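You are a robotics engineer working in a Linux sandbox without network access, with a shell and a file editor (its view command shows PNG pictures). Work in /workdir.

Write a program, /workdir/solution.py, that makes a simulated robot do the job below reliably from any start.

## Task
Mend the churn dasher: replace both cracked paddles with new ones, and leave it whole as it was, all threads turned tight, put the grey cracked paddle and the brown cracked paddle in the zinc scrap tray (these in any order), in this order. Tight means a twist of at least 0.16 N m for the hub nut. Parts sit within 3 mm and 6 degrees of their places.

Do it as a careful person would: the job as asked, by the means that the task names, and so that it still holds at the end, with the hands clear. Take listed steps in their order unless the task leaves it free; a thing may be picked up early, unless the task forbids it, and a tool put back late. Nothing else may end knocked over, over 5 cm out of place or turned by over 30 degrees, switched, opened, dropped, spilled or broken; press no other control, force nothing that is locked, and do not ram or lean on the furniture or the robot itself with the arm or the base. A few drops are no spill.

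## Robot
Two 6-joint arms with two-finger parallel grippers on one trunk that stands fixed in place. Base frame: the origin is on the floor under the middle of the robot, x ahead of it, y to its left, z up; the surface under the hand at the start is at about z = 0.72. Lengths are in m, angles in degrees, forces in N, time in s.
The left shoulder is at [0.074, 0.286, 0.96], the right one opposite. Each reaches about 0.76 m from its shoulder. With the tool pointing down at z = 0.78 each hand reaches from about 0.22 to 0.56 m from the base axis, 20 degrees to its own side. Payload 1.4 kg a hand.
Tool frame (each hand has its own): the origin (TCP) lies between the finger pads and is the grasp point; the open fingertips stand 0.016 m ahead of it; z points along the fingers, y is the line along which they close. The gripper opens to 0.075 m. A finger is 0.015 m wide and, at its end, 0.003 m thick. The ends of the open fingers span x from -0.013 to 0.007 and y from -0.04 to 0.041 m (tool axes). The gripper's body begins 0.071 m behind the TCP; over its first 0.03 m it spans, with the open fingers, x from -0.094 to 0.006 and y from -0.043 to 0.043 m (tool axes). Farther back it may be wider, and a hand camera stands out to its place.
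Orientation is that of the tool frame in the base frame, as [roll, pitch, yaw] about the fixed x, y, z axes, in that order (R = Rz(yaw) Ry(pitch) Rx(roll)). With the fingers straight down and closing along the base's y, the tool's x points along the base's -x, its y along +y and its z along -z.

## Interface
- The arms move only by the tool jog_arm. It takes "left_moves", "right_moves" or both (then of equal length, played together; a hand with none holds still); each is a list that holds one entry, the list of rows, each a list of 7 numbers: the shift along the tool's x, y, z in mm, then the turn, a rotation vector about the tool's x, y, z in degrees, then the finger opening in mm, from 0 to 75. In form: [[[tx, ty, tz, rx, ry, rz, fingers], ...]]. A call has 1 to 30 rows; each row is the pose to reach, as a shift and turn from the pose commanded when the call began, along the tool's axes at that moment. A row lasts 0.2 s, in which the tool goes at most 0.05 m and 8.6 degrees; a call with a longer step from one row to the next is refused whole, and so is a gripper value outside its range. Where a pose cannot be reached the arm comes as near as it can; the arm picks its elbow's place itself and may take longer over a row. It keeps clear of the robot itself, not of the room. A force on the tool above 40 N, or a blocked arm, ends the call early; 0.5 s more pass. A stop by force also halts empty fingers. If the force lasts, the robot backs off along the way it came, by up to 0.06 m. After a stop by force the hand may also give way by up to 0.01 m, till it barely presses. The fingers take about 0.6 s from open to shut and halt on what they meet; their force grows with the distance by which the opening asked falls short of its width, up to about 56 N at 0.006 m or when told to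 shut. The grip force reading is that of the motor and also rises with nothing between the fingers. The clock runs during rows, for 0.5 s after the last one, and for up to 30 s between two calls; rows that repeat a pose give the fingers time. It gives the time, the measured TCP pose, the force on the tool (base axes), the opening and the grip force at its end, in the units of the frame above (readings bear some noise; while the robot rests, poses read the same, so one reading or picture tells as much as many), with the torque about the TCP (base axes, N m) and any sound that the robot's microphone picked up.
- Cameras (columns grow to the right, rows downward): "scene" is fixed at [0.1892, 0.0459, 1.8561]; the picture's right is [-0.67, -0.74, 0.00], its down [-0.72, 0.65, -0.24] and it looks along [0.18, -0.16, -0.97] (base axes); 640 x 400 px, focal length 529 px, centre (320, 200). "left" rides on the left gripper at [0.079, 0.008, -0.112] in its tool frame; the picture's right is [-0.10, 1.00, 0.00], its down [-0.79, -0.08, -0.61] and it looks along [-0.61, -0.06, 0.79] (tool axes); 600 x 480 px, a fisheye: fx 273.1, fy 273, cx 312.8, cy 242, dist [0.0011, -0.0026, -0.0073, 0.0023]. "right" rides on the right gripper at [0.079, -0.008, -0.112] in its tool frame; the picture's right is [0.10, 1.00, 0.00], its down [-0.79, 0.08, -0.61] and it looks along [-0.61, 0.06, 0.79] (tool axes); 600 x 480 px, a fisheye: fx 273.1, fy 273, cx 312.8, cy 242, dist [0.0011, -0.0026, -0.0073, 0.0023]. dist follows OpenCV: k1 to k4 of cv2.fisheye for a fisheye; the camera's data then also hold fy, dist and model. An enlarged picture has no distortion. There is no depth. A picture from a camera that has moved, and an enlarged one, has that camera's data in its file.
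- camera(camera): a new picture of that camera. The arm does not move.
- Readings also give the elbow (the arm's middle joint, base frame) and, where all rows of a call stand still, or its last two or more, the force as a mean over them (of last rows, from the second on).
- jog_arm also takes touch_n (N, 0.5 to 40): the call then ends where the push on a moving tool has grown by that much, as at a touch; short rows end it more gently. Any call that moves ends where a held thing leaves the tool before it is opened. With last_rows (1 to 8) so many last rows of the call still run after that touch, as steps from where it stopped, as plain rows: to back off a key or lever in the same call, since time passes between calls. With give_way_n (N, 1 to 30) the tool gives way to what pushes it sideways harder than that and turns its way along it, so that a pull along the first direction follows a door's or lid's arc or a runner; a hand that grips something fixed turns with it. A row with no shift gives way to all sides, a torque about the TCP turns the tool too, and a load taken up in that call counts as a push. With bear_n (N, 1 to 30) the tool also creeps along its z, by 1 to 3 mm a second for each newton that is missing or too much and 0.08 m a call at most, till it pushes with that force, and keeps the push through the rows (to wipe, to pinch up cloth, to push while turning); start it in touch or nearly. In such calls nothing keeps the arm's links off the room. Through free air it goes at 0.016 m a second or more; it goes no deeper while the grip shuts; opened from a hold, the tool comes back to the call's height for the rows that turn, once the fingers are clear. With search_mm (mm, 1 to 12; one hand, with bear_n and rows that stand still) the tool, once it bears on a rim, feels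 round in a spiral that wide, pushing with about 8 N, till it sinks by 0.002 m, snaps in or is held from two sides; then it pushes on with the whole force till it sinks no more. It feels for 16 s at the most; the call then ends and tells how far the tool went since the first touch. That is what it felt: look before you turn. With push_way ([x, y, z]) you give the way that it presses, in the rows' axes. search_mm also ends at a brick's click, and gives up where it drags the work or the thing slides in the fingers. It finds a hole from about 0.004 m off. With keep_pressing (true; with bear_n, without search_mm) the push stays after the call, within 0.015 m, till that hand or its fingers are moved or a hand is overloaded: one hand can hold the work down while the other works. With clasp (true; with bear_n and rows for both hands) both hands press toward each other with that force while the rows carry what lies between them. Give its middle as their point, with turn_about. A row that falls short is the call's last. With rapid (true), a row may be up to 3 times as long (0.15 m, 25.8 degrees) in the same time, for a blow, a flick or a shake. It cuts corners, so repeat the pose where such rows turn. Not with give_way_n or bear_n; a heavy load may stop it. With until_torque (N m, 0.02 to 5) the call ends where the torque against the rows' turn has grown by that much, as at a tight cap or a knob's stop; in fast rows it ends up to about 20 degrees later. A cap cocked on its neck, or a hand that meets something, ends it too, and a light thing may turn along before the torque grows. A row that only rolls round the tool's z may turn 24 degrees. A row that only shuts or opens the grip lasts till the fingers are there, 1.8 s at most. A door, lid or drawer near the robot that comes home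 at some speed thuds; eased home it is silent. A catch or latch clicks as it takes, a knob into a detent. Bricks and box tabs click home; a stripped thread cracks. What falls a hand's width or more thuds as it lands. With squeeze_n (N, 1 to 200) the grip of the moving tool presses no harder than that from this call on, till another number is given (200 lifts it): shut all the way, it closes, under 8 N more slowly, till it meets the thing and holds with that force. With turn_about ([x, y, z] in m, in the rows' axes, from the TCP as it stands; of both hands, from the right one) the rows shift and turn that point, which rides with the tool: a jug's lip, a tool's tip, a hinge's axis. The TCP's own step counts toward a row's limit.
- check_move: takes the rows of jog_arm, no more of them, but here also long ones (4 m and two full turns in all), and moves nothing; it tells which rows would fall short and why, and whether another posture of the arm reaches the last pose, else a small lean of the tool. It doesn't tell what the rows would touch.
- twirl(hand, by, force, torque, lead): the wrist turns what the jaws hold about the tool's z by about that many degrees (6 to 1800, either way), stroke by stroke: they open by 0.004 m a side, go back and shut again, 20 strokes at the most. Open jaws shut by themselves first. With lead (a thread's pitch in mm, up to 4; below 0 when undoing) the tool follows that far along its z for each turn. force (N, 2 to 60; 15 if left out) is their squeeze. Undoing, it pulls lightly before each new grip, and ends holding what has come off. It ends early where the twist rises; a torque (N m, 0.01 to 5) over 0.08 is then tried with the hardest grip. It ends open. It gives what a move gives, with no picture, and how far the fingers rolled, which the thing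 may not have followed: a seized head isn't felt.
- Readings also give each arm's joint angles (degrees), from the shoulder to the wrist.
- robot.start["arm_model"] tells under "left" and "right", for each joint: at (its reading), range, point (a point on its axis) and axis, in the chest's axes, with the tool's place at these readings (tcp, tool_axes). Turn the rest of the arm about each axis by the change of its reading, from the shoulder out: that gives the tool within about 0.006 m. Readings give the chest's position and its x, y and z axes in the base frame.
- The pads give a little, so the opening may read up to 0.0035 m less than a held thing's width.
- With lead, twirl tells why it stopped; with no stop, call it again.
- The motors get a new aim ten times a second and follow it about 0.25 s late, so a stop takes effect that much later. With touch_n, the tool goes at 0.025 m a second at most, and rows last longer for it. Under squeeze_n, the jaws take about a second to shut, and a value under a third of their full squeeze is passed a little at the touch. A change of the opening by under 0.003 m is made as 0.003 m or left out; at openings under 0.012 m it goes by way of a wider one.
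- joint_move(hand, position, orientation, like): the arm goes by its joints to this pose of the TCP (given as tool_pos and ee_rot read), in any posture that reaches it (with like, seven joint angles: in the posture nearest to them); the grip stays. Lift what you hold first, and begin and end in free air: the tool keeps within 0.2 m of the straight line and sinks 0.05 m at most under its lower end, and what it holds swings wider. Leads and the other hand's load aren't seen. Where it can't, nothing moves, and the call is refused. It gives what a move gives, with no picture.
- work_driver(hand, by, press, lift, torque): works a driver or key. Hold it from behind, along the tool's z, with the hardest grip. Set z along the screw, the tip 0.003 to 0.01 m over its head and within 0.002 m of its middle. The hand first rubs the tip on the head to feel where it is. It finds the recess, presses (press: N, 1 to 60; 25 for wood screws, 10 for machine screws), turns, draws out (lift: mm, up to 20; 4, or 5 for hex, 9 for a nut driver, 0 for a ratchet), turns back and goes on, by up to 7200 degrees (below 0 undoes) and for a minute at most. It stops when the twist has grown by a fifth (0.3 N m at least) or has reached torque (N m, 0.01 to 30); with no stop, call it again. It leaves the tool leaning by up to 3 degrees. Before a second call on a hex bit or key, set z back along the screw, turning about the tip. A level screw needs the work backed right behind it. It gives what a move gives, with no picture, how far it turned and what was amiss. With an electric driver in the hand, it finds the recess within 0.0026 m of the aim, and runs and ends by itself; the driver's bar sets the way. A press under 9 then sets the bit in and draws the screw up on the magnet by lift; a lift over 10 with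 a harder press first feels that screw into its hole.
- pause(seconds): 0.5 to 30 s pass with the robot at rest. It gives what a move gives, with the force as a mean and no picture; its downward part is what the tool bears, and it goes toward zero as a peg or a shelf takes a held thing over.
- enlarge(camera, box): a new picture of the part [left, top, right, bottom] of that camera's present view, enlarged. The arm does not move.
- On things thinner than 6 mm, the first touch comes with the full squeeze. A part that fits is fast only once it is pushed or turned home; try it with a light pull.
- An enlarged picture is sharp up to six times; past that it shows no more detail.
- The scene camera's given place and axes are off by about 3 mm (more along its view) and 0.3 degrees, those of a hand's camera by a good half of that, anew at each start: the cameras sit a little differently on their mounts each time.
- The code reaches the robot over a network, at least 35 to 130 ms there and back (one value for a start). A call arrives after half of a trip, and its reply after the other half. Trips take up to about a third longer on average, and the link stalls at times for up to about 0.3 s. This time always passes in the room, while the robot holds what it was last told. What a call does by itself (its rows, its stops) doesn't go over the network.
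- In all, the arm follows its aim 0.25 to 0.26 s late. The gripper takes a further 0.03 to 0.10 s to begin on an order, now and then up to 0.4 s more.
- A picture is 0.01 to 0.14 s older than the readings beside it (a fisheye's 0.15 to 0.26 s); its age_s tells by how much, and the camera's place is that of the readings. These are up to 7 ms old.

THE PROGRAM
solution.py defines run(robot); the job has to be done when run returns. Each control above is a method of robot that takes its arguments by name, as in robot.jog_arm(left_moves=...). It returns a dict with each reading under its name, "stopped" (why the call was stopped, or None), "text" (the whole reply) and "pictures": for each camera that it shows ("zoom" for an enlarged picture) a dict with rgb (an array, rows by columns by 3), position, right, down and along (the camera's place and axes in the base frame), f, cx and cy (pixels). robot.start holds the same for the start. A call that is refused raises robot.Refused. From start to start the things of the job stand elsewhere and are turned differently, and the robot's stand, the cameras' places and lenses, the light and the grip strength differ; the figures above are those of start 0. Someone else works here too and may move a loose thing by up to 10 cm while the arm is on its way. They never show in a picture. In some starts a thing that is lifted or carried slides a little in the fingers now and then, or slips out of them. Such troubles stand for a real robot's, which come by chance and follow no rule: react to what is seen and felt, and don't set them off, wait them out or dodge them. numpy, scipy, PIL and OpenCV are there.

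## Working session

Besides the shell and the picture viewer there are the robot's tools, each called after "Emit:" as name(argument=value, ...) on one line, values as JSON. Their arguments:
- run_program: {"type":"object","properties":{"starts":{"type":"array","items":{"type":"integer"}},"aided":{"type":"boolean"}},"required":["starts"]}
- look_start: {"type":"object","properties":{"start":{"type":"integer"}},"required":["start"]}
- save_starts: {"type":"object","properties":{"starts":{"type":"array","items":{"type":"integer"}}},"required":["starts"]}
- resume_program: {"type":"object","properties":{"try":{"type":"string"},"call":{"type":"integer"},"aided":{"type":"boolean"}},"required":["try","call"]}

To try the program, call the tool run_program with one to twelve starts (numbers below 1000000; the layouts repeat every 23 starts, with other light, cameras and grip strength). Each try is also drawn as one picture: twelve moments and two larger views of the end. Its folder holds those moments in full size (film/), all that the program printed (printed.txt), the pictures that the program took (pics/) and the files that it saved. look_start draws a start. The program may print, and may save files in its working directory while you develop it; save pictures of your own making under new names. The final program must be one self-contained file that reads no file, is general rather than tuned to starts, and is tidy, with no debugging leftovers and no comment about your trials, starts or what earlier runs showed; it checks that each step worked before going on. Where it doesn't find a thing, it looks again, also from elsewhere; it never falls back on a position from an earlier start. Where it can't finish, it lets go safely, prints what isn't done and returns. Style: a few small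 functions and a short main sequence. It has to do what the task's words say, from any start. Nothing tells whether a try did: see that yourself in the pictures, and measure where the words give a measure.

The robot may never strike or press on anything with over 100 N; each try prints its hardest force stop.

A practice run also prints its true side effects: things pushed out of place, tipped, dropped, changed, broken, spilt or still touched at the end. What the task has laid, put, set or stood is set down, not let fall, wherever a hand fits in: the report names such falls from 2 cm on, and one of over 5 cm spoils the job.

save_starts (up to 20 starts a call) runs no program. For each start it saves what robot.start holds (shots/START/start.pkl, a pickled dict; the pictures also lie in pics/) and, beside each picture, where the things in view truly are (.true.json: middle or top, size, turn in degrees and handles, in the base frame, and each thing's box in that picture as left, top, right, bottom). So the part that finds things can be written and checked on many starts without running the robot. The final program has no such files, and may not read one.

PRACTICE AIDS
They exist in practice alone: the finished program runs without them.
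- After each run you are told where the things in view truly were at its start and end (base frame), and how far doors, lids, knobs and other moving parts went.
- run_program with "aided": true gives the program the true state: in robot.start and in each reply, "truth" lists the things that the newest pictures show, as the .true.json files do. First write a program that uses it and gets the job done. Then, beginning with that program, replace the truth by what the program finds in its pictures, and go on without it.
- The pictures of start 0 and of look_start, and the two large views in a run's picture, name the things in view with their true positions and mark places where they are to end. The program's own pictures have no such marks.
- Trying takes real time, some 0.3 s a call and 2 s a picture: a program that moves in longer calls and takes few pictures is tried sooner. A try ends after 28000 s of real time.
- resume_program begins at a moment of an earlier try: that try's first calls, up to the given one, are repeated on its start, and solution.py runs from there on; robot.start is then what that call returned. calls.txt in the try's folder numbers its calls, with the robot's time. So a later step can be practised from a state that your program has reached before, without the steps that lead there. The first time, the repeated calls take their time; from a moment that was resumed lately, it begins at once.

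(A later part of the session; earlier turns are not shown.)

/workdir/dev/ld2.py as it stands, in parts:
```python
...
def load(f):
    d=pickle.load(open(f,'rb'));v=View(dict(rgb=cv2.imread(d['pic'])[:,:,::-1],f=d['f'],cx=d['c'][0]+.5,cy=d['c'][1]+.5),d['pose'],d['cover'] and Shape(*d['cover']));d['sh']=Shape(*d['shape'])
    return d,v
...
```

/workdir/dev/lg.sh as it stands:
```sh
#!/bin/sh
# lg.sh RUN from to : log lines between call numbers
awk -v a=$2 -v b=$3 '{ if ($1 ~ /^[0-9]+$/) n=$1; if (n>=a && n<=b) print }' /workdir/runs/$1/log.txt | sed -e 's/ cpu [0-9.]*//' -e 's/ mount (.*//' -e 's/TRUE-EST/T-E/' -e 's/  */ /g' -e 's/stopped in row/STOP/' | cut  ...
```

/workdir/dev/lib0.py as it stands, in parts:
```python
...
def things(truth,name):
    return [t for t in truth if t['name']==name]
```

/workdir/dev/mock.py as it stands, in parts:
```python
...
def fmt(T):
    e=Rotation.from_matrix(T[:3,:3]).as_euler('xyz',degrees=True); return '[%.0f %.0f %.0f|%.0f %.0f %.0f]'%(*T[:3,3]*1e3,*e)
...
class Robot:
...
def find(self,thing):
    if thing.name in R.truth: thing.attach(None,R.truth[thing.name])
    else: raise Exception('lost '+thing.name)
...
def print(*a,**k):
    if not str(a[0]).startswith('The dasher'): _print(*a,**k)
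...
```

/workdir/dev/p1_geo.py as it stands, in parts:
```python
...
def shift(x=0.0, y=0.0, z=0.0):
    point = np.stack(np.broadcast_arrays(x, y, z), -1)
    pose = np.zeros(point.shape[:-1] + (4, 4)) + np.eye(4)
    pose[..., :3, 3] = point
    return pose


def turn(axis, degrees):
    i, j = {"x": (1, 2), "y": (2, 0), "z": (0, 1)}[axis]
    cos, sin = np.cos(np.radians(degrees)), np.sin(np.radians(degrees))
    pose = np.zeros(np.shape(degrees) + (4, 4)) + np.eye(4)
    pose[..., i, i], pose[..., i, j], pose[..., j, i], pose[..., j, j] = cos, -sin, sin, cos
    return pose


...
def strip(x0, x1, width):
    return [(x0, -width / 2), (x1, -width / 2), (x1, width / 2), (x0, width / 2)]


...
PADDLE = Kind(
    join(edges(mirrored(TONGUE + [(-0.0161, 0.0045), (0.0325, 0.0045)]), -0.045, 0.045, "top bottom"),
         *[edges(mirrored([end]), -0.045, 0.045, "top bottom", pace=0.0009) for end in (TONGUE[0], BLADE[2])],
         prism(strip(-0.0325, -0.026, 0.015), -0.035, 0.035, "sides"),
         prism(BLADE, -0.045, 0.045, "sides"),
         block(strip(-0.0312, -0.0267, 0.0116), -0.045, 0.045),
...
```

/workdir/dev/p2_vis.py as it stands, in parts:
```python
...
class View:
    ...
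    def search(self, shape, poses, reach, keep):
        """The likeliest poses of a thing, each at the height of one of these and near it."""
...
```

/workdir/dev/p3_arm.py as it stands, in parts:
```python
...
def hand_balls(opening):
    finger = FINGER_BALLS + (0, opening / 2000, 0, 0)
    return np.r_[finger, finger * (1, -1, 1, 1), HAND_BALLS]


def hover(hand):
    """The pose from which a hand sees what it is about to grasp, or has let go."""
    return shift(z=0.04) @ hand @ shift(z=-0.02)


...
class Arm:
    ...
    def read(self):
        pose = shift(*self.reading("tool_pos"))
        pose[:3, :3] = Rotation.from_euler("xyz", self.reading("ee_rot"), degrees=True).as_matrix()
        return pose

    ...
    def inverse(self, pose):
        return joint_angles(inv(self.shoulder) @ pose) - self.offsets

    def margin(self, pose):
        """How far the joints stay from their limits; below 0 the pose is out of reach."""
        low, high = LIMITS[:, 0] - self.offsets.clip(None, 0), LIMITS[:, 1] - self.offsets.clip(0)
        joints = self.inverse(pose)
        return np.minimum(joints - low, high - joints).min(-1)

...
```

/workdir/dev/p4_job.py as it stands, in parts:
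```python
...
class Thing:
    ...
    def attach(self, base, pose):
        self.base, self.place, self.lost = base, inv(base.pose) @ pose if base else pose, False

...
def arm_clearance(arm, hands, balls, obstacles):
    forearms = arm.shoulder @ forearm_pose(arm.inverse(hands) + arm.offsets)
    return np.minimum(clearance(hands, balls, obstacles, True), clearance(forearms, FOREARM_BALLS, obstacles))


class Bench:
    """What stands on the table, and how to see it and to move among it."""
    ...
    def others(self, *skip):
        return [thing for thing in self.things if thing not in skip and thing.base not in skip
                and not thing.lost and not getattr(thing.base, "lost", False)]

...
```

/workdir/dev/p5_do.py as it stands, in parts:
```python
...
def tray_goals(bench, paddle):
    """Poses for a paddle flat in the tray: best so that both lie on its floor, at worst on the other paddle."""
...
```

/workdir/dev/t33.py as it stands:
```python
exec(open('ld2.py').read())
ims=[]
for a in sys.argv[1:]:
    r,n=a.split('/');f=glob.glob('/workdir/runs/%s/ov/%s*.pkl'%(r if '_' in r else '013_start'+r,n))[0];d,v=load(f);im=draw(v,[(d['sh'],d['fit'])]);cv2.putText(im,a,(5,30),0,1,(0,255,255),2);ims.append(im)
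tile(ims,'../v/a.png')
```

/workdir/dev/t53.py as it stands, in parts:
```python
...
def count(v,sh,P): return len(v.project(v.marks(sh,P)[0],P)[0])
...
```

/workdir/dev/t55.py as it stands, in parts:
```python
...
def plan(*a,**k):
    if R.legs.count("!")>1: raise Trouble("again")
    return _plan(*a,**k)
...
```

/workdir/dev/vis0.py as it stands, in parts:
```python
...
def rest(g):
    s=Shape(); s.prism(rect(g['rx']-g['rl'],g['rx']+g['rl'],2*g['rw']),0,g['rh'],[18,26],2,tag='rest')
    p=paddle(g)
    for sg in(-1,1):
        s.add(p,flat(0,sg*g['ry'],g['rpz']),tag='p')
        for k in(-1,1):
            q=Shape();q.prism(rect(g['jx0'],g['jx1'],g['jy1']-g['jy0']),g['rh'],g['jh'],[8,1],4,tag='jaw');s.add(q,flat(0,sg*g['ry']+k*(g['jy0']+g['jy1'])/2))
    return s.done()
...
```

View /workdir/v/a.png

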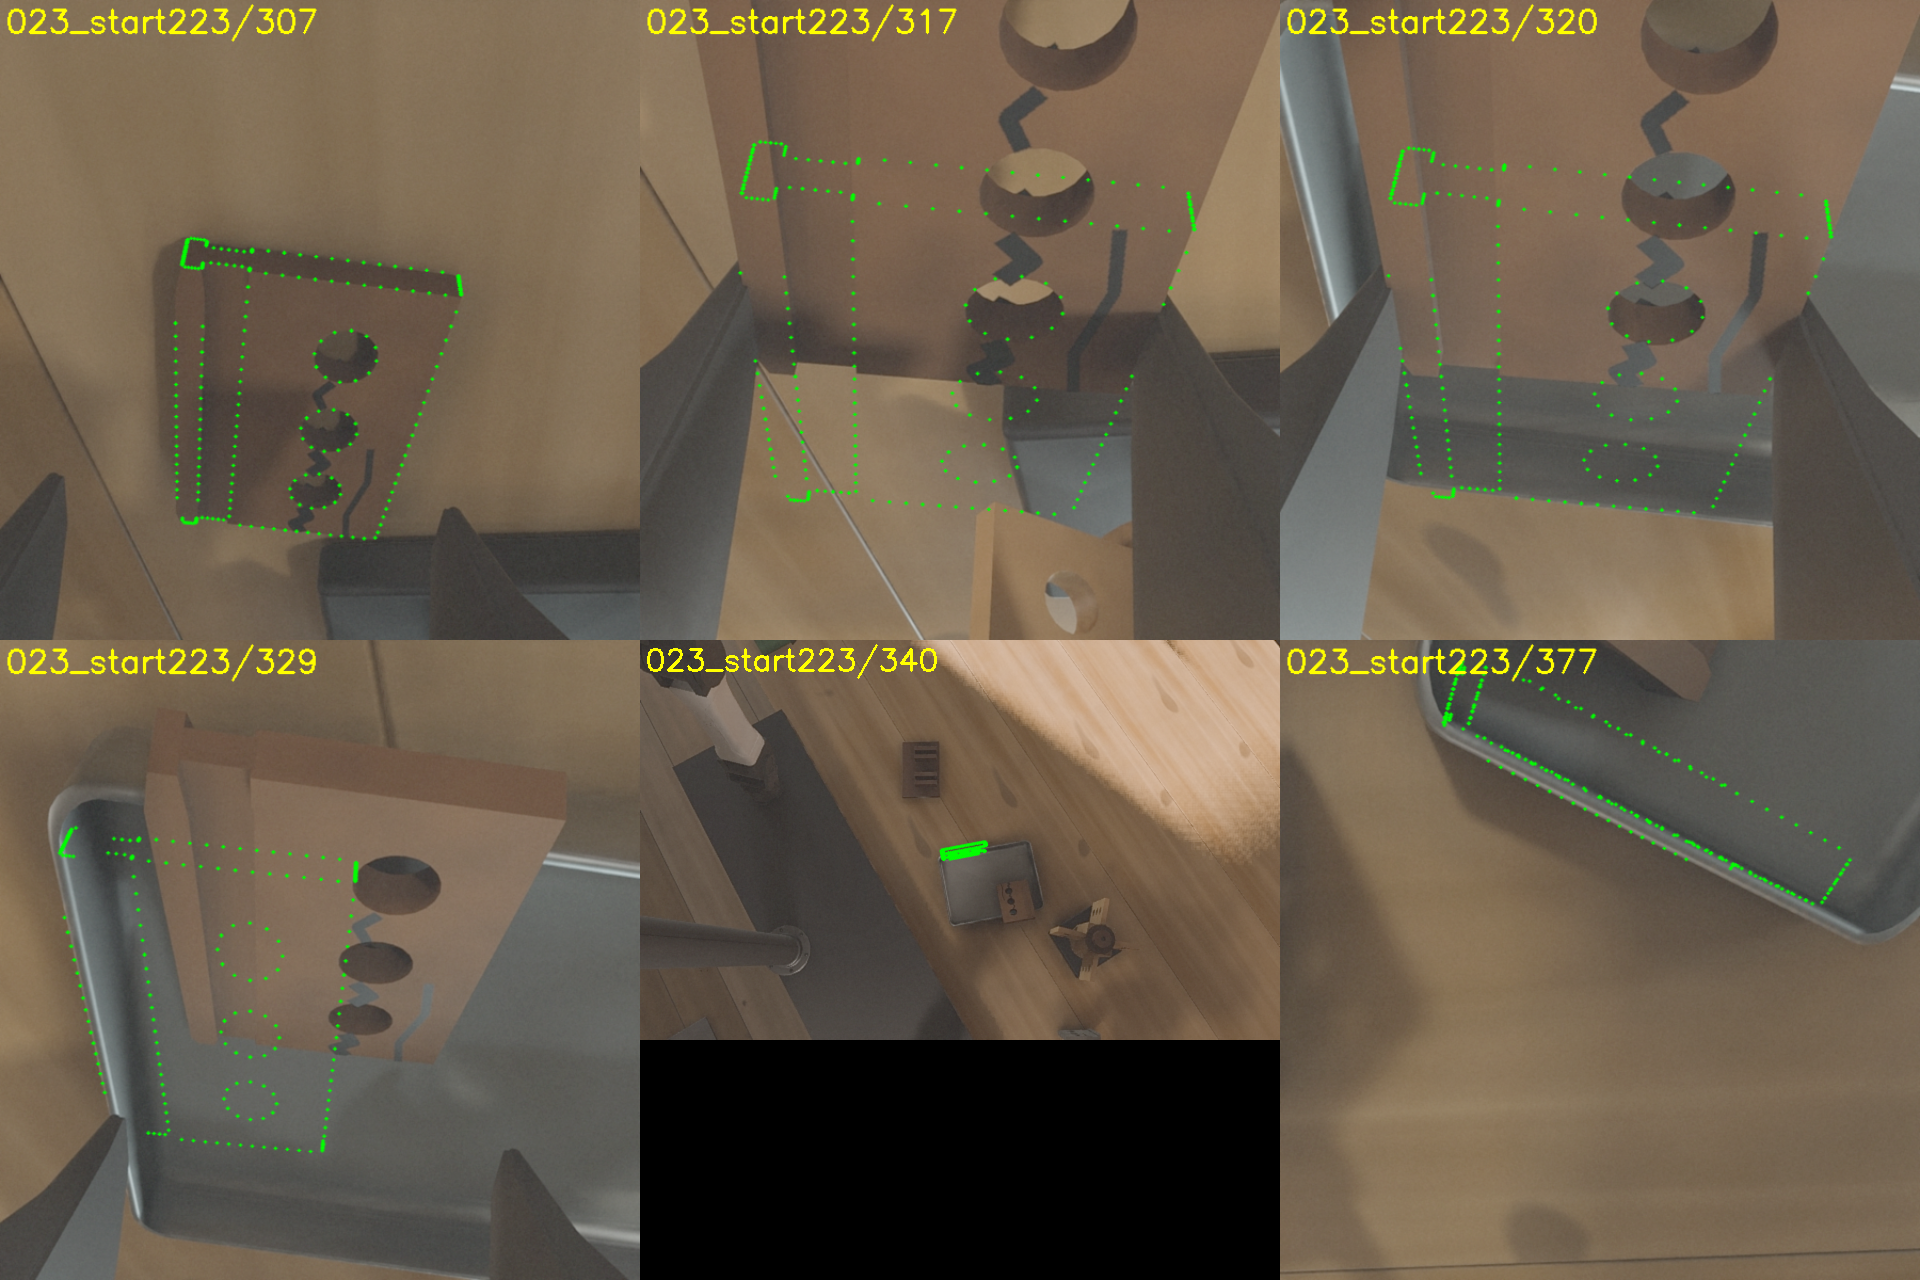

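```bash
cd /workdir/runs; grep -H INSPECT 01[3-9]*/log.txt 02*/log.txt | python3 -c "
import sys,re
R=[]
for l in sys.stdin:
    m=re.search(r'INSPECT (\w+ \w+) +#(\d+) \[([\d.]+)',l)
    if m: R.append((float(m.group(3)),l.split('/')[0],m.group(1),m.group(2)))
R.sort();print(len(R));print(*R[:22],sep='\n')"
grep -H FIND 01[3-9]*/log.txt 02*/log.txt | grep -E 'paddle  |nut' | grep -v 'paddle rest' | python3 -c "
import sys,re
for l in sys.stdin:
    s=re.findall(r'#(\d+) \[([\d.]+)',l)
    print(l.split('/')[0],re.search(r'FIND (\w+ \w+)',l).group(1),len(s),s[-1],'raised' if 'raised' in l else l.split('cpu')[-1].strip())"
```

```text
1348
(0.19, '023_start223', 'brown paddle', '317')
(0.2, '023_start223', 'brown paddle', '320')
(0.4, '013_start7', 'hub nut', '259')
(0.4, '014_start11', 'hub nut', '86')
(0.4, '014_start7', 'hub nut', '99')
(0.41, '013_start11', 'hub nut', '261')
(0.41, '013_start11', 'hub nut', '86')
(0.41, '013_start7', 'hub nut', '88')
(0.41, '014_start7', 'hub nut', '271')
(0.41, '015_start54', 'hub nut', '249')
(0.41, '022_start211', 'hub nut', '327')
(0.42, '015_start40', 'hub nut', '82')
(0.42, '015_start51', 'hub nut', '245')
(0.43, '013_start3', 'hub nut', '61')
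(0.43, '014_start11', 'hub nut', '264')
(0.43, '014_start11', 'hub nut', '268')
(0.43, '014_start11', 'hub nut', '89')
(0.43, '014_start15', 'hub nut', '86')
(0.43, '014_start4', 'hub nut', '69')
(0.43, '015_start43', 'hub nut', '96')
(0.43, '015_start54', 'hub nut', '73')
(0.43, '018_start122', 'hub nut', '99')
013_start0 hub nut 2 ('64', '0.64') 0.5 [382.8 -275.8 720.0|0.0 0.0 -99.1]
013_start11 brown paddle 2 ('131', '0.75') 7.8 [695.2 -264.8 726.0|-90.0 3.0 -162.3]
013_start11 hub nut 2 ('252', '0.59') 0.6 [441.8 -239.7 720.0|0.0 0.0 -116.1]
013_start13 hub nut 2 ('89', '0.62') 0.9 [537.7 -316.2 720.0|0.0 0.0 -125.9]
013_start14 brown paddle 2 ('366', '0.74') 8.2 [429.4 -380.5 726.0|-90.0 3.0 145.4]
013_start14 grey paddle 2 ('395', '0.74') 7.5 [635.4 -140.0 726.0|90.0 3.0 -149.8]
013_start16 brown paddle 2 ('397', '0.64') 11.1 [326.9 -59.4 726.0|-90.0 3.0 -19.8]
013_start2 grey paddle 2 ('383', '0.6') 13.0 [366.9 -378.0 726.0|-90.0 3.0 151.0]
013_start20 brown paddle 2 ('342', '0.77') 13.5 [392.8 -344.5 726.0|-90.0 3.0 158.6]
013_start20 grey paddle 2 ('371', '0.79') 11.2 [367.5 -241.8 726.0|90.0 3.0 -167.7]
013_start3 brown paddle 10 ('313', '0.92') 38.0 [587.6 -250.9 726.0|90.0 3.0 -6.2]
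013_start7 hub nut 2 ('249', '0.63') 1.3 [523.3 -338.2 720.0|0.0 0.0 -120.2]
013_start7 brown paddle 6 ('354', '0.45') 32.9 [528.7 -111.3 765.0|0.0 0.0 46.8]
013_start7 brown paddle 3 ('366', '0.56') 20.4 [644.9 19.7 726.0|-90.0 3.0 -131.6]
014_start8 hub nut 2 ('238', '0.68') 0.6 [326.1 -329.6 720.0|0.0 0.0 -87.1]Traceback (most recent call last):
  File "<string>", line 5, in <module>
    print(l.split('/')[0],re.search(r'FIND (\w+ \w+)',l).group(1),len(s),s[-1],'raised' if 'raised' in l else l.split('cpu')[-1].strip())
                                                                         ~^^^^
IndexError: list index out of range
```

```bash
cd /workdir/dev; cat mock.py; cat t55.py
```

```text
# kinematic dry run: truth in place of vision, to test planning on all layouts
for _f in ('p1_geo','p2_vis','p3_arm','p4_job','p5_do'):
    exec(compile(open('/workdir/dev/%s.py'%_f).read().replace('points[..., 0] - 0.13','points[..., 0] - (0.13 if __import__("sys")._getframe(2).f_code.co_name!="jog_arm" else -1)'),_f+'.py','exec'))
import pickle,json,glob,sys,time,types
np.set_printoptions(precision=3,suppress=True,linewidth=170)
def fmt(T):
    e=Rotation.from_matrix(T[:3,:3]).as_euler('xyz',degrees=True); return '[%.0f %.0f %.0f|%.0f %.0f %.0f]'%(*T[:3,3]*1e3,*e)
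V='-v' in sys.argv
class Robot:
    class Refused(Exception): pass
    def __init__(s,st):
        s.start=pickle.load(open(f'/workdir/shots/{st}/start.pkl','rb'));s.s={k:v for k,v in s.start.items() if k!='pictures'};s.t=0;s.calls=0;s.pics=0;s.minclear=1;s.minmargin=99;s.turns=THREAD;s.h=0
        T=[t for f in glob.glob(f'/workdir/shots/{st}/pics/*.true.json') for t in json.load(open(f))['things']];s.truth={}
        for t in T:
            n={'hub nut':'dasher'}.get(t['name'],t['name'])
            if n in('dasher','scrap tray','paddle rest'): s.truth[n]=shift(*t.get('centre',t.get('top'))[:2],TABLE)@turn('z',t['yaw']+(90 if n=='paddle rest' else 0))
        if 'paddle rest' not in s.truth:
            P={tuple(t['centre']):t['yaw'] for t in T if t['name']=='paddle' and t['centre'][1]>0};s.truth['paddle rest']=shift(*np.mean(list(P),0)[:2],TABLE)@turn('z',list(P.values())[0])
    def set(s,h,T):
        s.s[h+'_tool_pos']=T[:3,3].tolist();s.s[h+'_ee_rot']=Rotation.from_matrix(T[:3,:3]).as_euler('xyz',degrees=True).tolist()
    def joint_move(s,hand,position,orientation,like):
        s.s[hand+'_tool_pos']=position;s.s[hand+'_ee_rot']=orientation;s.t+=3;return dict(s.s,stopped=None,text="")
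    def pause(s,seconds): s.t+=.6;return dict(s.s,stopped=None,text="")
    def jog_arm(s,rapid=False,until_torque=None,touch_n=None,**k):
        h='left' if 'left_moves' in k else 'right';rows=k[h+'_moves'][0];a=[a for a in B.arms if a.side==h][0];assert 0<len(rows)<=30
        C=a.given_shoulder@tool_pose(a.command);P=np.array([C]+[C@to_pose(np.array(r[:6])*np.repeat([1e-3,np.pi/180],3)) for r in rows]);d,g=apart(P[:-1],P[1:]);f=3 if rapid else 1
        assert d.max()<=.05*f and g.max()<=8.6*f,(d,g)
        J=a.inverse(P);Ef=a.shoulder@turn('z',J[:,0])@shift(.02)@turn('y',J[:,1])@shift(z=UPPER_ARM)@turn('y',J[:,2])
        s.link=min(getattr(s,'link',1),clearance(Ef,np.array([(0,0,z,.04) for z in (.1,.15,.2,.2522)]),B.others(a)).min())
        if V:
            G=clearance(Ef,np.array([(0,0,z,.04) for z in (.1,.15,.2,.2522)]),B.others(a));k=G.argmin()
            if G[k]<.03: print('  LINK',(G*1e3).round(),fmt(Ef[k]@shift(z=.2522)),fmt(P[k]),J[k].round(),sys._getframe(6).f_code.co_name)
        s.minmargin=min(s.minmargin,a.margin(P).min())
        if rapid and sys._getframe(4).f_code.co_name=='swing':
            c=(lambda p,b,o:clearance(p,b,o,True))(P,B.balls(a,rows[-1][6] or 1000*s.s[h+'_opening']),B.others(a)).min()
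            if V and c<.008:
                bl=B.balls(a,rows[-1][6] or 1000*s.s[h+'_opening']);G=(lambda p,b,o:clearance(p,b,o,True))(P,bl,B.others(a));k=G.argmin();ob=min(B.others(a),key=lambda o:(lambda p,b,o:clearance(p,b,o,True))(P[k],bl,[o]));kb=np.argmin([(lambda p,b,o:clearance(p,b,o,True))(P[k],b[None],[ob]) for b in bl])
                print('  CLOSE',(G*1e3).round(),ob.name,(bl[kb]*1e3).round(),fmt(P[k]),'from',J[0].round(),fmt(P[0]),'to',J[-1].round(),fmt(P[-1]))
            if c<s.minclear: s.minclear=c;s.where=sys._getframe(6).f_code.co_name
        op=rows[-1][6];stop=None;E=a.given_shoulder@tool_pose(a.command*0+J[-1]-(J[-1]-J[-2]).clip(-.01,.01)*0-LEAD[0]);s.s[h+'_ft_torque']=[0,0,.5 if op==0 and s.h==0 else .1]
        if op==27:
            op=30.5;dy=(a.inverse(P[-1])-a.inverse(P[0]))[5]
            s.h-=dy/360*NUT_PITCH
            if s.h<THREAD: E=shift(z=P[0][2,3]-E[2,3])@E
            if s.h<0: s.h=0;stop='torque'
            s.h=min(s.h,THREAD)
        elif op==0:
            fr=sys._getframe(1);op=1000*s.s[h+'_opening']
            while fr and 'grasp' not in fr.f_locals: fr=fr.f_back
            if fr and not a.holds: op=1000*fr.f_locals['grasp'].width
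            if fr and fr.f_code.co_name=='tighten': s.s[h+'_ft_torque']=[0,0,.5]
        s.s[h+'_opening']=op/1000;s.set(h,E);s.t+=.2*len(rows)+.62;s.calls+=1
        return dict(s.s,stopped=stop,text="")
LEAD=[np.zeros(6)];_play=Arm.play
def follow(self,joints,opening=None,**o):
    return self.play(joints,opening,**o)
Arm.follow=follow;Arm.learn=lambda *a:None
def find(self,thing):
    if thing.name in R.truth: thing.attach(None,R.truth[thing.name])
    else: raise Exception('lost '+thing.name)
def look(self,arm,thing,*a):
    R.pics+=1;R.t+=1;thing.anchor=1;return True
def inspect(*a): R.pics+=1
Bench.find,Bench.look,Bench.inspect=find,look,inspect
def gauge(bench,arm,part,seat):
    R.pics+=1;h=R.h if part.kind is NUT else 0;part.base,part.place=bench.hub,shift(z=h)@seat;return h
Bench.gauge=gauge
def pick_out_cracked(bench):
    study(bench,bench.hub);bench.cracked=sorted(sorted(bench.fitted,key=lambda p:p.pose[0,3])[:2],key=lambda p:p.pose[1,3]);bench.slots=np.array([p.place for p in bench.cracked])
    for p in bench.cracked: p.name='cracked'
    return True
STEPS[1]=('find',pick_out_cracked)
_init=Bench.__init__
def init(s,r):
    global B;_init(s,r);B=s
Bench.__init__=init
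_adv,_choose,_T=advance,choose,Trouble.__init__
def choose(bench,part,leg,base):
    g=_choose(bench,part,leg,base);v=ease(bench,leg.arm,part,leg.grasp._replace(pose=inv(part.place)),g[None],rise(bench,part,base))[0]
    R.legs+='%s%s%d%s '%(part.name[:2],leg.arm.side[0].upper(),min(9,v*10),'^' if base is bench.tray and g[2,3]>.735 else '')
    if V: print('   ',part.name,leg.arm.side,'w',leg.grasp.width,'lean %.0f'%np.degrees(np.arcsin((g@inv(part.place))[2,0])),fmt(g),leg.last,'ease %.2f'%v,leg.arm.inverse(g@inv(part.place)).round(0),'in tray',fmt(inv(bench.tray.pose)@g) if base is bench.tray else '',fmt(bench.tray.pose) if base is bench.tray else '')
    return g
def tinit(s,*a): _T(s,*a);R.legs+='!(%s) '%a
Trouble.__init__=tinit
_print=print
def print(*a,**k):
    if not str(a[0]).startswith('The dasher'): _print(*a,**k)
if __name__=='__main__':
  for st in [int(a) for a in sys.argv[1:] if a.isdigit()] or range(23):
    R=Robot(st);R.legs='';t0=time.time()
    try: run(R);ok=''
    except Trouble as e: ok='FAIL'
    print(st,ok,'t %.0f calls %d pics %d cpu %.1f clear %.0f(%s) link %.0f margin %.0f'%(R.t,R.calls,R.pics,time.time()-t0,R.minclear*1e3,R.where,R.link*1e3,R.minmargin),R.legs[:260],flush=True)
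# planning from a long edge: drop a paddle at random places in the mock
import sys
sys.argv=sys.argv[:1]+[a for a in sys.argv[1:]]
exec(open('mock.py').read().split("if __name__=='__main__':")[0])
rng=np.random.default_rng(int(sys.argv[1]))
_pick=pick
def pick(bench,part,leg):
    _pick(bench,part,leg)
    if part.kind is PADDLE and R.which in part.name and not R.dropped:
        R.dropped=True
        for _ in range(100):
            P=shift(*(part.pose[:2,3]+rng.normal(0,.09,2)),TABLE)@turn('z',rng.uniform(0,360))@PADDLE.stances[R.st]
            if clearance(P,part.balls(),bench.others(part))>.01 and P[0,3]>.25: break
        R.legs+='DROP%s '%fmt(P);part.attach(None,P);leg.arm.holds=None;R.s[leg.arm.side+'_opening']=0;raise Trouble('x')
_ps=persist
def persist(bench,step,*a):
    if R.legs.count("!")>1: raise Trouble("stop")
    return _ps(bench,step,*a)
_plan=plan
def plan(*a,**k):
    if R.legs.count("!")>1: raise Trouble("again")
    return _plan(*a,**k)
for n in range(12):
    st=rng.integers(23);R=Robot(st);R.legs='';R.dropped=False;R.which=['cr','new'][n%2];R.st=3+n//2%2;t0=time.time()
    run(R);print(st,'cpu %.0f clear %.0f margin %.0f'%(time.time()-t0,R.minclear*1e3,R.minmargin),R.legs[:230],flush=True)
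```

```bash
cd /workdir/dev; cat > t60.py <<'EOF'
exec(open('mock.py').read().split("if __name__=='__main__':")[0])
R=Robot(15);R.legs='';b=Bench(R)
for t in b.things[:3]: b.find(t)
print(fmt(b.hub.pose),fmt(b.tray.pose),fmt(b.rest.pose))
p=b.fitted[0];b.cracked=b.fitted[:2]
P=shift(.7412,.396,.752)@np.r_[np.c_[Rotation.from_euler('xyz',[160.3,90,0],degrees=True).as_matrix(),[0,0,0]],[[0,0,0,1]]]
p.attach(None,P);arm=b.arms[1]
for g in PADDLE.grasps:
    for k,H in enumerate(P@PADDLE.twins@g.pose):
        m=arm.margin(H)
        if m>-30: print(k,fmt(g.pose),fmt(H),'margin %.0f %.0f %.0f'%(m,arm.margin(shift(z=.05)@H),arm.margin(hover(H))),arm.inverse(H).round(0),'clear %.0f'%(1e3*arm_clearance(arm,H,hand_balls(g.opening),b.others(p))))
EOF
OMP_NUM_THREADS=1 python3 t60.py 2>&1 | grep -v -i warn
```

```text
[505 -130 720|0 0 -90] [641 80 720|0 0 -128] [376 238 720|0 0 -23]
0 [4 0 31|180 -68 0] [712 386 748|-180 22 -160] margin -14 -14 -14 [  7.  87.   0.  71.  -5. -12.] clear 21
0 [4 0 31|180 -45 0] [712 386 748|-180 45 -160] margin 13 11 22 [  6.  78.  27.  31. -10. -10.] clear 21
0 [4 0 31|180 0 0] [712 386 748|-20 90 0] margin 18 21 16 [  3.  81.  65. -56. -16.  -0.] clear -84
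0 [4 0 31|180 10 0] [712 386 748|-0 80 20] margin 6 7 2 [  3.  90.  58. -68. -16.   3.] clear -104
0 [4 0 31|180 20 0] [712 386 748|-0 70 20] margin -2 -3 -8 [  3. 100.  46. -76. -15.   6.] clear -120
0 [4 0 31|180 30 0] [712 386 748|-0 60 20] margin -3 -10 -14 [  3. 115.  21. -77. -14.   8.] clear -133
0 [4 0 31|180 40 0] [712 386 748|-0 50 20] margin -14 -10 -14 [  4. 128.   0. -79. -12.  10.] clear -142
1 [4 0 31|180 68 180] [770 406 748|-180 -22 -160] margin -14 -14 -14 [ 10.  90.   0. 111.   4.  -9.] clear 19
0 [0 8 28|180 -62 -90] [718 379 752|90 0 172] margin -14 -14 -65 [ -8. 109.   0. -19. -89.  90.] clear -26
0 [0 6 30|180 -50 -90] [715 380 752|90 0 160] margin -14 -14 -14 [ -8. 111.   0. -21. -78.  90.] clear -26
0 [0 -8 28|-180 62 -90] [713 394 752|90 0 48] margin 23 27 24 [ 19.  95.  42. -47.  61.  90.] clear -26
0 [0 -9 25|180 72 -90] [715 396 752|90 0 38] margin 8 15 13 [ 21. 103.  22. -36.  73.  90.] clear -26
0 [-0 -9 25|180 -72 90] [715 396 752|-90 0 -142] margin -14 -14 -14 [ 23. 111.   0. -21.  76. -90.] clear -26
0 [-0 -8 28|180 -62 90] [713 394 752|-90 0 -132] margin -14 -14 -14 [ 23. 112.   0. -22.  65. -90.] clear -26
0 [-0 -6 30|180 -50 90] [711 392 752|-90 0 -120] margin -14 13 20 [ 22. 114.   0. -24.  52. -90.] clear -26
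0 [-0 8 28|180 62 90] [718 379 752|-90 0 -8] margin -14 -14 -64 [ -8. 113.   0. -23. -89. -90.] clear -41
```

```bash
cd /workdir/dev; cat >> t60.py <<'EOF'
b.fitted[1].attach(None,shift(.339,-.105,.765)@turn('z',150))
for dx in 0,.005,.01,.015,.02:
    p.attach(None,shift(dx)@P)
    try:
        leg=plan(b,p,b.tray,*tray_goals(b,p));print(dx,leg.arm.side,fmt(leg.grasp.pose),leg.last,len(leg.goals))
    except Trouble as e: print(dx,e)
EOF
OMP_NUM_THREADS=1 python3 t60.py 2>&1 | tail -5; grep -n 'shoulder' rp.py | head
```

```text
0 left [4 0 31|180 -45 0] False 4802
0.005 left [4 0 31|180 -45 0] False 4802
0.01 no hand can move the paddle to its place
0.015 no hand can move the paddle to its place
0.02 no hand can move the paddle to its place
```

```bash
cd /workdir/runs; grep -H 'left the tool' 0*/log.txt | sed -E 's/ err.* op / op /; s/: the held.*//; s/\/log.txt//' | cut -c1-170; sh ../dev/lg.sh 023_start224 205 209 3000 | grep FIND | cut -c1-100; cd ../dev; OMP_NUM_THREADS=1 python3 t33.py 023_start224/208 023_start224/372 023_start224/376 023_start222/139 023_start223/335 023_start223/346; ls ../runs/023_start224/ov | grep -E '^37.*pkl' | tr '\n' ' '
```

```text
013_start0:60 151.5 r travel<set_down<take_off_nut 17 [326.4 -279.3 809.0|-172.8 13.5 -88.3] op 0.0 stopped in row 16 (right hand)
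013_start11:127 254.4 r travel<set_down<take_out 16 [514.0 -418.9 843.2|179.1 32.4 149.4] op 0.0 stopped in row 16 (right hand)
013_start13:85 173.8 r travel<set_down<take_off_nut 13 [519.0 -318.5 797.9|-177.9 13.3 -119.8] op 0.0 stopped in row 12 (right hand)
015_start48:140 272.8 l withdraw<travel<overlook<outlooks< 20 [339.4 -2.5 842.8|179.6 19.8 119.7] op 0.0 stopped in row 1 (left hand)
020_start200:74 159.8 r set_down<take_off_nut 3 [269.2 -280.1 758.7|179.9 8.0 -90.2] op 0.0 stopped in row 1 (right hand)
020_start204:102 202.9 r travel<set_down<take_off_nut 12 [514.5 -316.6 799.4|-179.9 13.1 -120.0] op 0.0 stopped in row 12 (right hand)
020_start206:93 179.1 r stroke<unscrew<take_off_nut 7 [512.4 -119.9 890.1|-179.7 14.6 -129.7] op 26.9 stopped in row 7 (right hand)
020_start206:110 204.0 r stroke<unscrew<take_off_nut 8 [512.0 -114.1 891.8|-179.4 15.3 -111.8] op 25.3 stopped in row 9 (right hand)
020_start206:131 235.2 r stroke<unscrew<take_off_nut 7 [510.0 -119.0 893.4|-179.6 14.4 -111.6] op 26.5 stopped in row 8 (right hand)
020_start206:146 258.9 r stroke<unscrew<take_off_nut 7 [508.7 -124.5 889.9|179.8 13.4 -139.0] op 29.8 stopped in row 6 (right hand)
020_start206:151 270.6 r stroke<unscrew<take_off_nut 7 [516.0 -118.1 891.1|-179.6 15.6 -133.8] op 24.5 stopped in row 6 (right hand)
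020_start206:167 294.8 r stroke<unscrew<take_off_nut 8 [515.1 -120.6 893.1|-179.4 15.6 -138.8] op 27.2 stopped in row 7 (right hand)
020_start206:185 320.4 r stroke<unscrew<take_off_nut 7 [492.3 -151.4 889.2|179.5 6.5 -116.3] op 26.7 stopped in row 8 (right hand)
020_start206:202 344.9 r stroke<unscrew<take_off_nut 7 [511.4 -118.5 891.6|-179.7 15.1 -125.6] op 26.9 stopped in row 7 (right hand)
020_start206:219 368.7 r stroke<unscrew<take_off_nut 8 [510.9 -120.1 891.3|180.0 14.8 -131.1] op 27.2 stopped in row 7 (right hand)
020_start206:236 392.4 r stroke<unscrew<take_off_nut 7 [511.6 -120.4 892.8|-179.4 15.3 -133.8] op 27.4 stopped in row 6 (right hand)
020_start208:194 328.2 l move<set_down<fit_new 4 [416.4 33.3 827.3|-179.7 21.7 120.9] op 0.0 stopped in row 4 (left hand)
020_start208:265 433.7 r travel<mate<screw_on_nut 10 [377.5 -325.5 917.2|-180.0 17.2 98.1] op 0.0 stopped in row 6 (right hand)
020_start51:95 191.4 r travel<set_down<take_out 10 [488.3 -379.2 911.3|177.5 37.6 152.8] op 0.0 stopped in row 8 (right hand)
022_start51:92 181.0 r travel<set_down<take_out 10 [475.9 -383.4 844.3|-179.5 30.6 148.9] op 0.0 stopped in row 10 (right hand)
023_start222:133 236.1 l travel<set_down<take_out 24 [560.9 370.2 933.2|-174.1 49.5 -147.0] op 0.0 stopped in row 20 (left hand)
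023_start223:109 201.6 r travel<set_down<take_out 16 [476.9 -418.0 852.2|179.5 30.6 149.2] op 0.0 stopped in row 16 (right hand)
023_start224:202 338.7 l travel<set_down<fit_new 16 [269.0 -108.6 843.3|179.8 20.4 89.8] op 0.0 stopped in row 16 (left hand)
 FIND new paddle #208 [0.61 0.6 0.53] n157 d(1.4 3.8 -1.6|0.3 -0.2 -1.8) #209 [0.7 0.34 0.27] n116 d
372_find_grey_paddle.pkl 373_find_grey_paddle.pkl 374_find_grey_paddle.pkl 375_find_grey_paddle.pkl 377_find_grey_paddle.pkl 378_find_grey_paddle.pkl Traceback (most recent call last):
  File "/workdir/dev/t33.py", line 4, in <module>
    r,n=a.split('/');f=glob.glob('/workdir/runs/%s/ov/%s*.pkl'%(r if '_' in r else '013_start'+r,n))[0];d,v=load(f);im=draw(v,[(d['sh'],d['fit'])]);cv2.putText(im,a,(5,30),0,1,(0,255,255),2);ims.append(im)
                       ~~~~~~~~~~~~~~~~~~~~~~~~~~~~~~~~~~~~~~~~~~~~~~~~~~~~~~~~~~~~~~~~~~~~~~~~~~~~~^^^
IndexError: list index out of range
```

View /workdir/v/a.png

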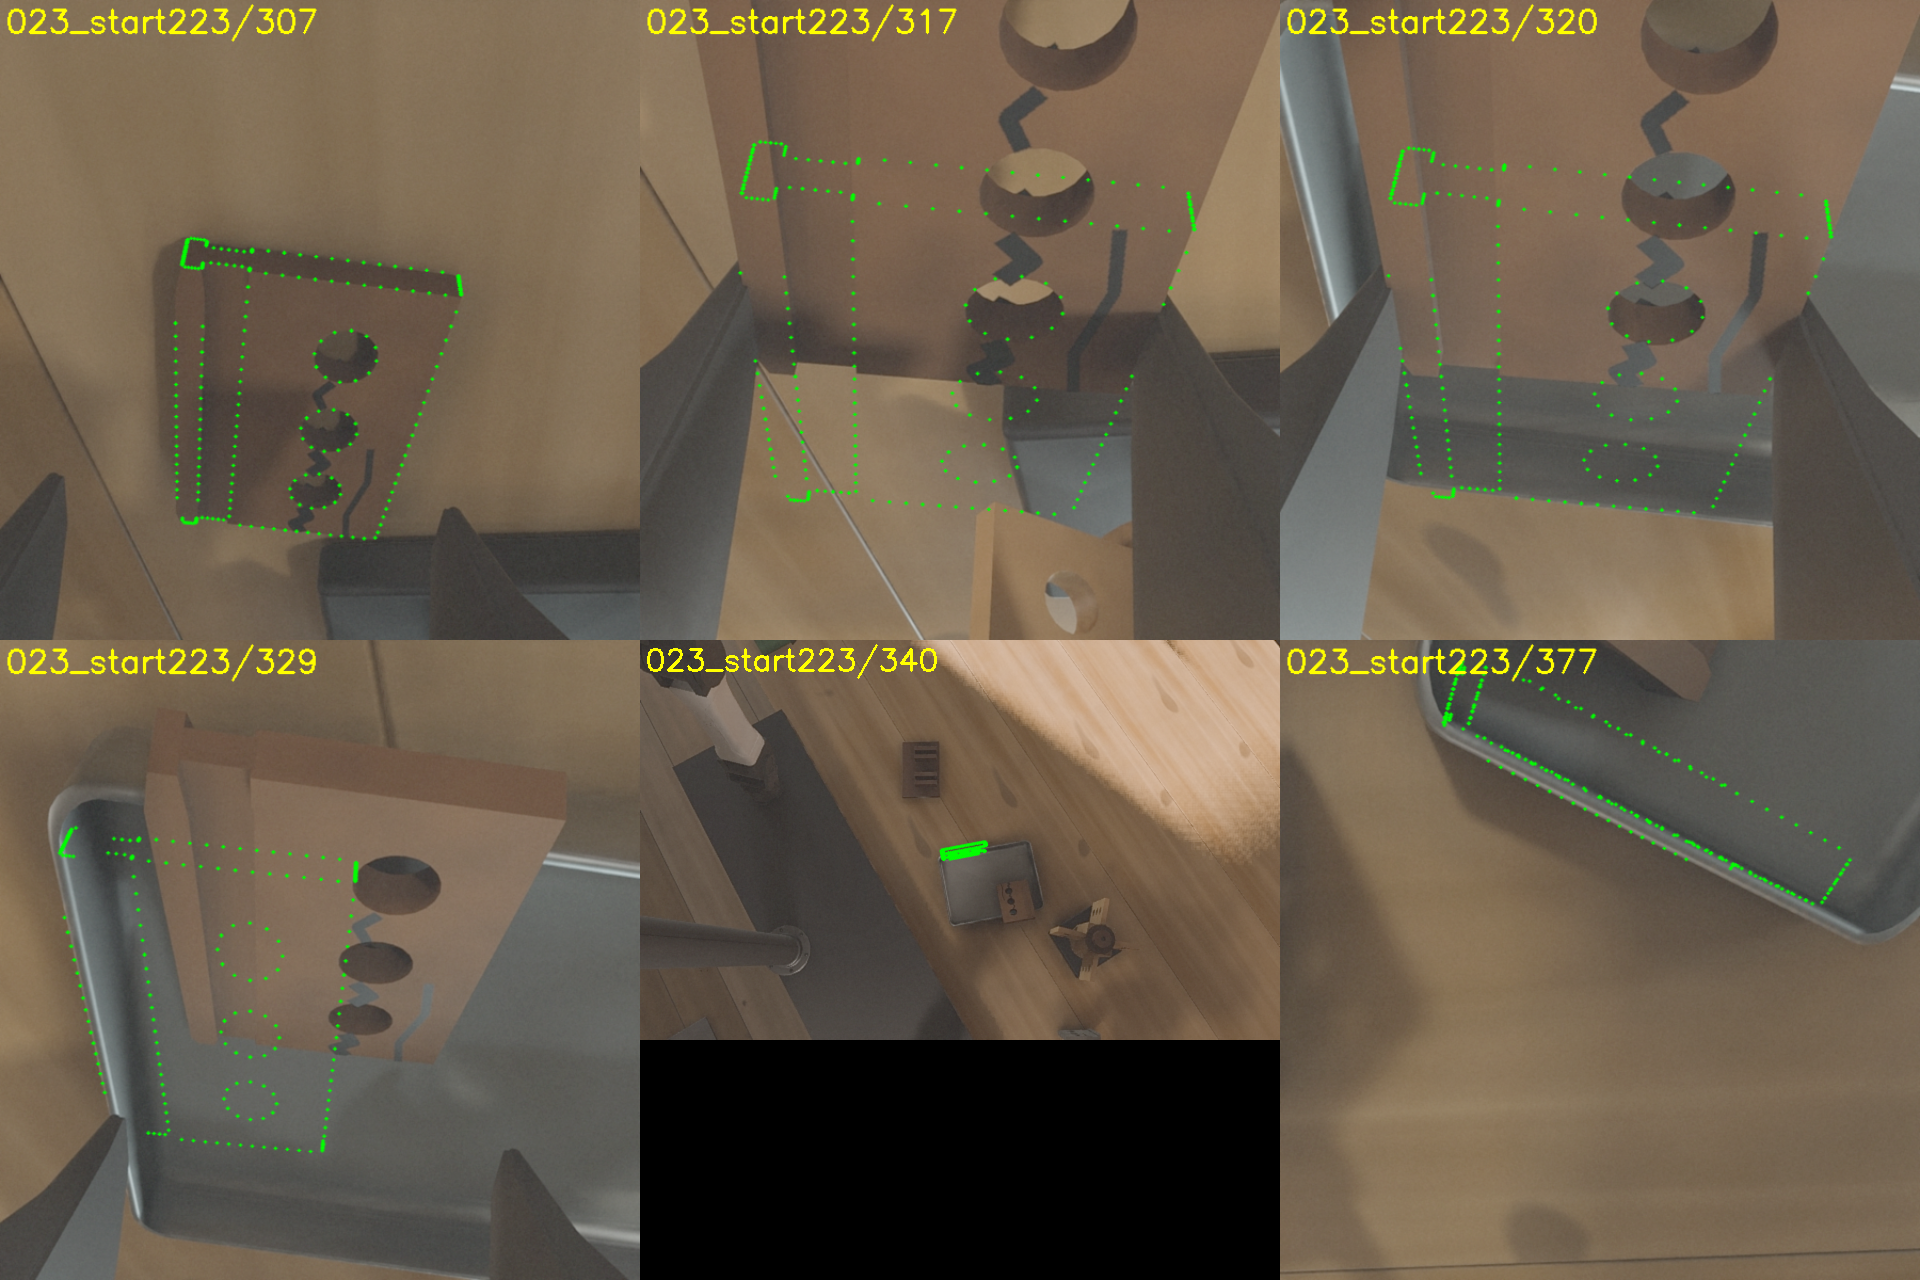

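```bash
cd /workdir/runs; python3 - <<'EOF'
import glob,re
for f in sorted(glob.glob('0*/log.txt')):
    L=open(f).read().split('\n')
    for i,l in enumerate(L):
        if l.startswith('!!! a part slipped'):
            h=re.search(r'\[[^\]]*\]',L[i+1]).group(0)
            F=[x for x in L[i:i+60] if 'FIND' in x]
            print(f.split('/')[0],L[i+1].split()[3][:30],h,'->',(re.search(r'FIND (\w+ \w+)',F[0]).group(1),F[0].count('#'),F[0].split('cpu')[-1]) if F else None)
EOF
python3 -c "
import pickle,glob,json
for s in range(23):
    T=[t for f in glob.glob(f'/workdir/shots/{s}/pics/*.true.json') for t in json.load(open(f))['things']]
    print(s,sorted({t['name'] for t in T}-{'paddle','cracked paddle','hub nut','scrap tray','paddle rest','dasher hub','zinc scrap tray'}))
" | tr '\n' ' '
```

```text
013_start0 travel<set_down<take_off_nut [326.4 -279.3 809.0|-172.8 13.5 -88.3] -> ('hub nut', 2, ' 0.5 [382.8 -275.8 720.0|0.0 0.0 -99.1]')
013_start11 travel<set_down<take_out [514.0 -418.9 843.2|179.1 32.4 149.4] -> ('brown paddle', 2, ' 7.8 [695.2 -264.8 726.0|-90.0 3.0 -162.3]')
013_start13 travel<set_down<take_off_nut [519.0 -318.5 797.9|-177.9 13.3 -119.8] -> ('hub nut', 2, ' 0.9 [537.7 -316.2 720.0|0.0 0.0 -125.9]')
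015_start48 travel<set_down<fit_new [338.5 -3.4 842.6|179.7 19.8 119.9] -> ('new paddle', 0, ' 0.0 [337.8 -2.4 814.8|-0.1 -0.2 -60.2]')
018_start129 travel<set_down<take_out [476.0 -345.6 840.6|179.6 29.5 150.4] -> ('brown paddle', 2, ' 4.0 [501.4 -296.3 726.0|-90.0 3.0 142.7]')
020_start200 set_down<take_off_nut [269.2 -280.1 758.7|179.9 8.0 -90.2] -> ('hub nut', 2, ' 0.6 [266.3 -282.4 720.0|0.0 0.0 -97.3]')
020_start204 travel<set_down<take_off_nut [514.5 -316.6 799.4|-179.9 13.1 -120.0] -> ('hub nut', 2, ' 0.4 [528.9 -316.0 720.0|0.0 0.0 -127.5]')
020_start208 move<set_down<fit_new [416.4 33.3 827.3|-179.7 21.7 120.9] -> ('new paddle', 2, ' 3.7 [460.9 42.1 726.0|-90.0 3.0 -60.5]')
020_start208 travel<mate<screw_on_nut [377.5 -325.5 917.2|-180.0 17.2 98.1] -> ('hub nut', 2, ' 0.4 [325.9 -325.2 720.0|0.0 0.0 100.7]')
020_start51 travel<set_down<take_out [488.3 -379.2 911.3|177.5 37.6 152.8] -> ('grey paddle', 16, ' 36.6 [614.1 -367.9 752.0|-9.9 -90.0 0.0]')
022_start51 travel<set_down<take_out [475.9 -383.4 844.3|-179.5 30.6 148.9] -> ('grey paddle', 2, ' 6.6 [479.6 -347.1 726.0|-90.0 3.0 152.7]')
023_start222 travel<set_down<take_out [560.9 370.2 933.2|-174.1 49.5 -147.0] -> ('brown paddle', 2, ' 8.0 [741.2 396.0 752.0|160.3 90.0 0.0]')
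023_start223 travel<set_down<take_out [476.9 -418.0 852.2|179.5 30.6 149.2] -> ('brown paddle', 2, ' 7.0 [509.6 -396.7 726.0|90.0 3.0 163.8]')
023_start224 travel<set_down<fit_new [269.0 -108.6 843.3|179.8 20.4 89.8] -> ('new paddle', 2, ' 6.0 [371.9 139.8 765.0|0.0 0.0 179.6]')
0 [] 1 [] 2 [] 3 [] 4 [] 5 [] 6 [] 7 [] 8 [] 9 [] 10 [] 11 [] 12 [] 13 [] 14 [] 15 [] 16 [] 17 [] 18 [] 19 [] 20 [] 21 [] 22 [] 
```

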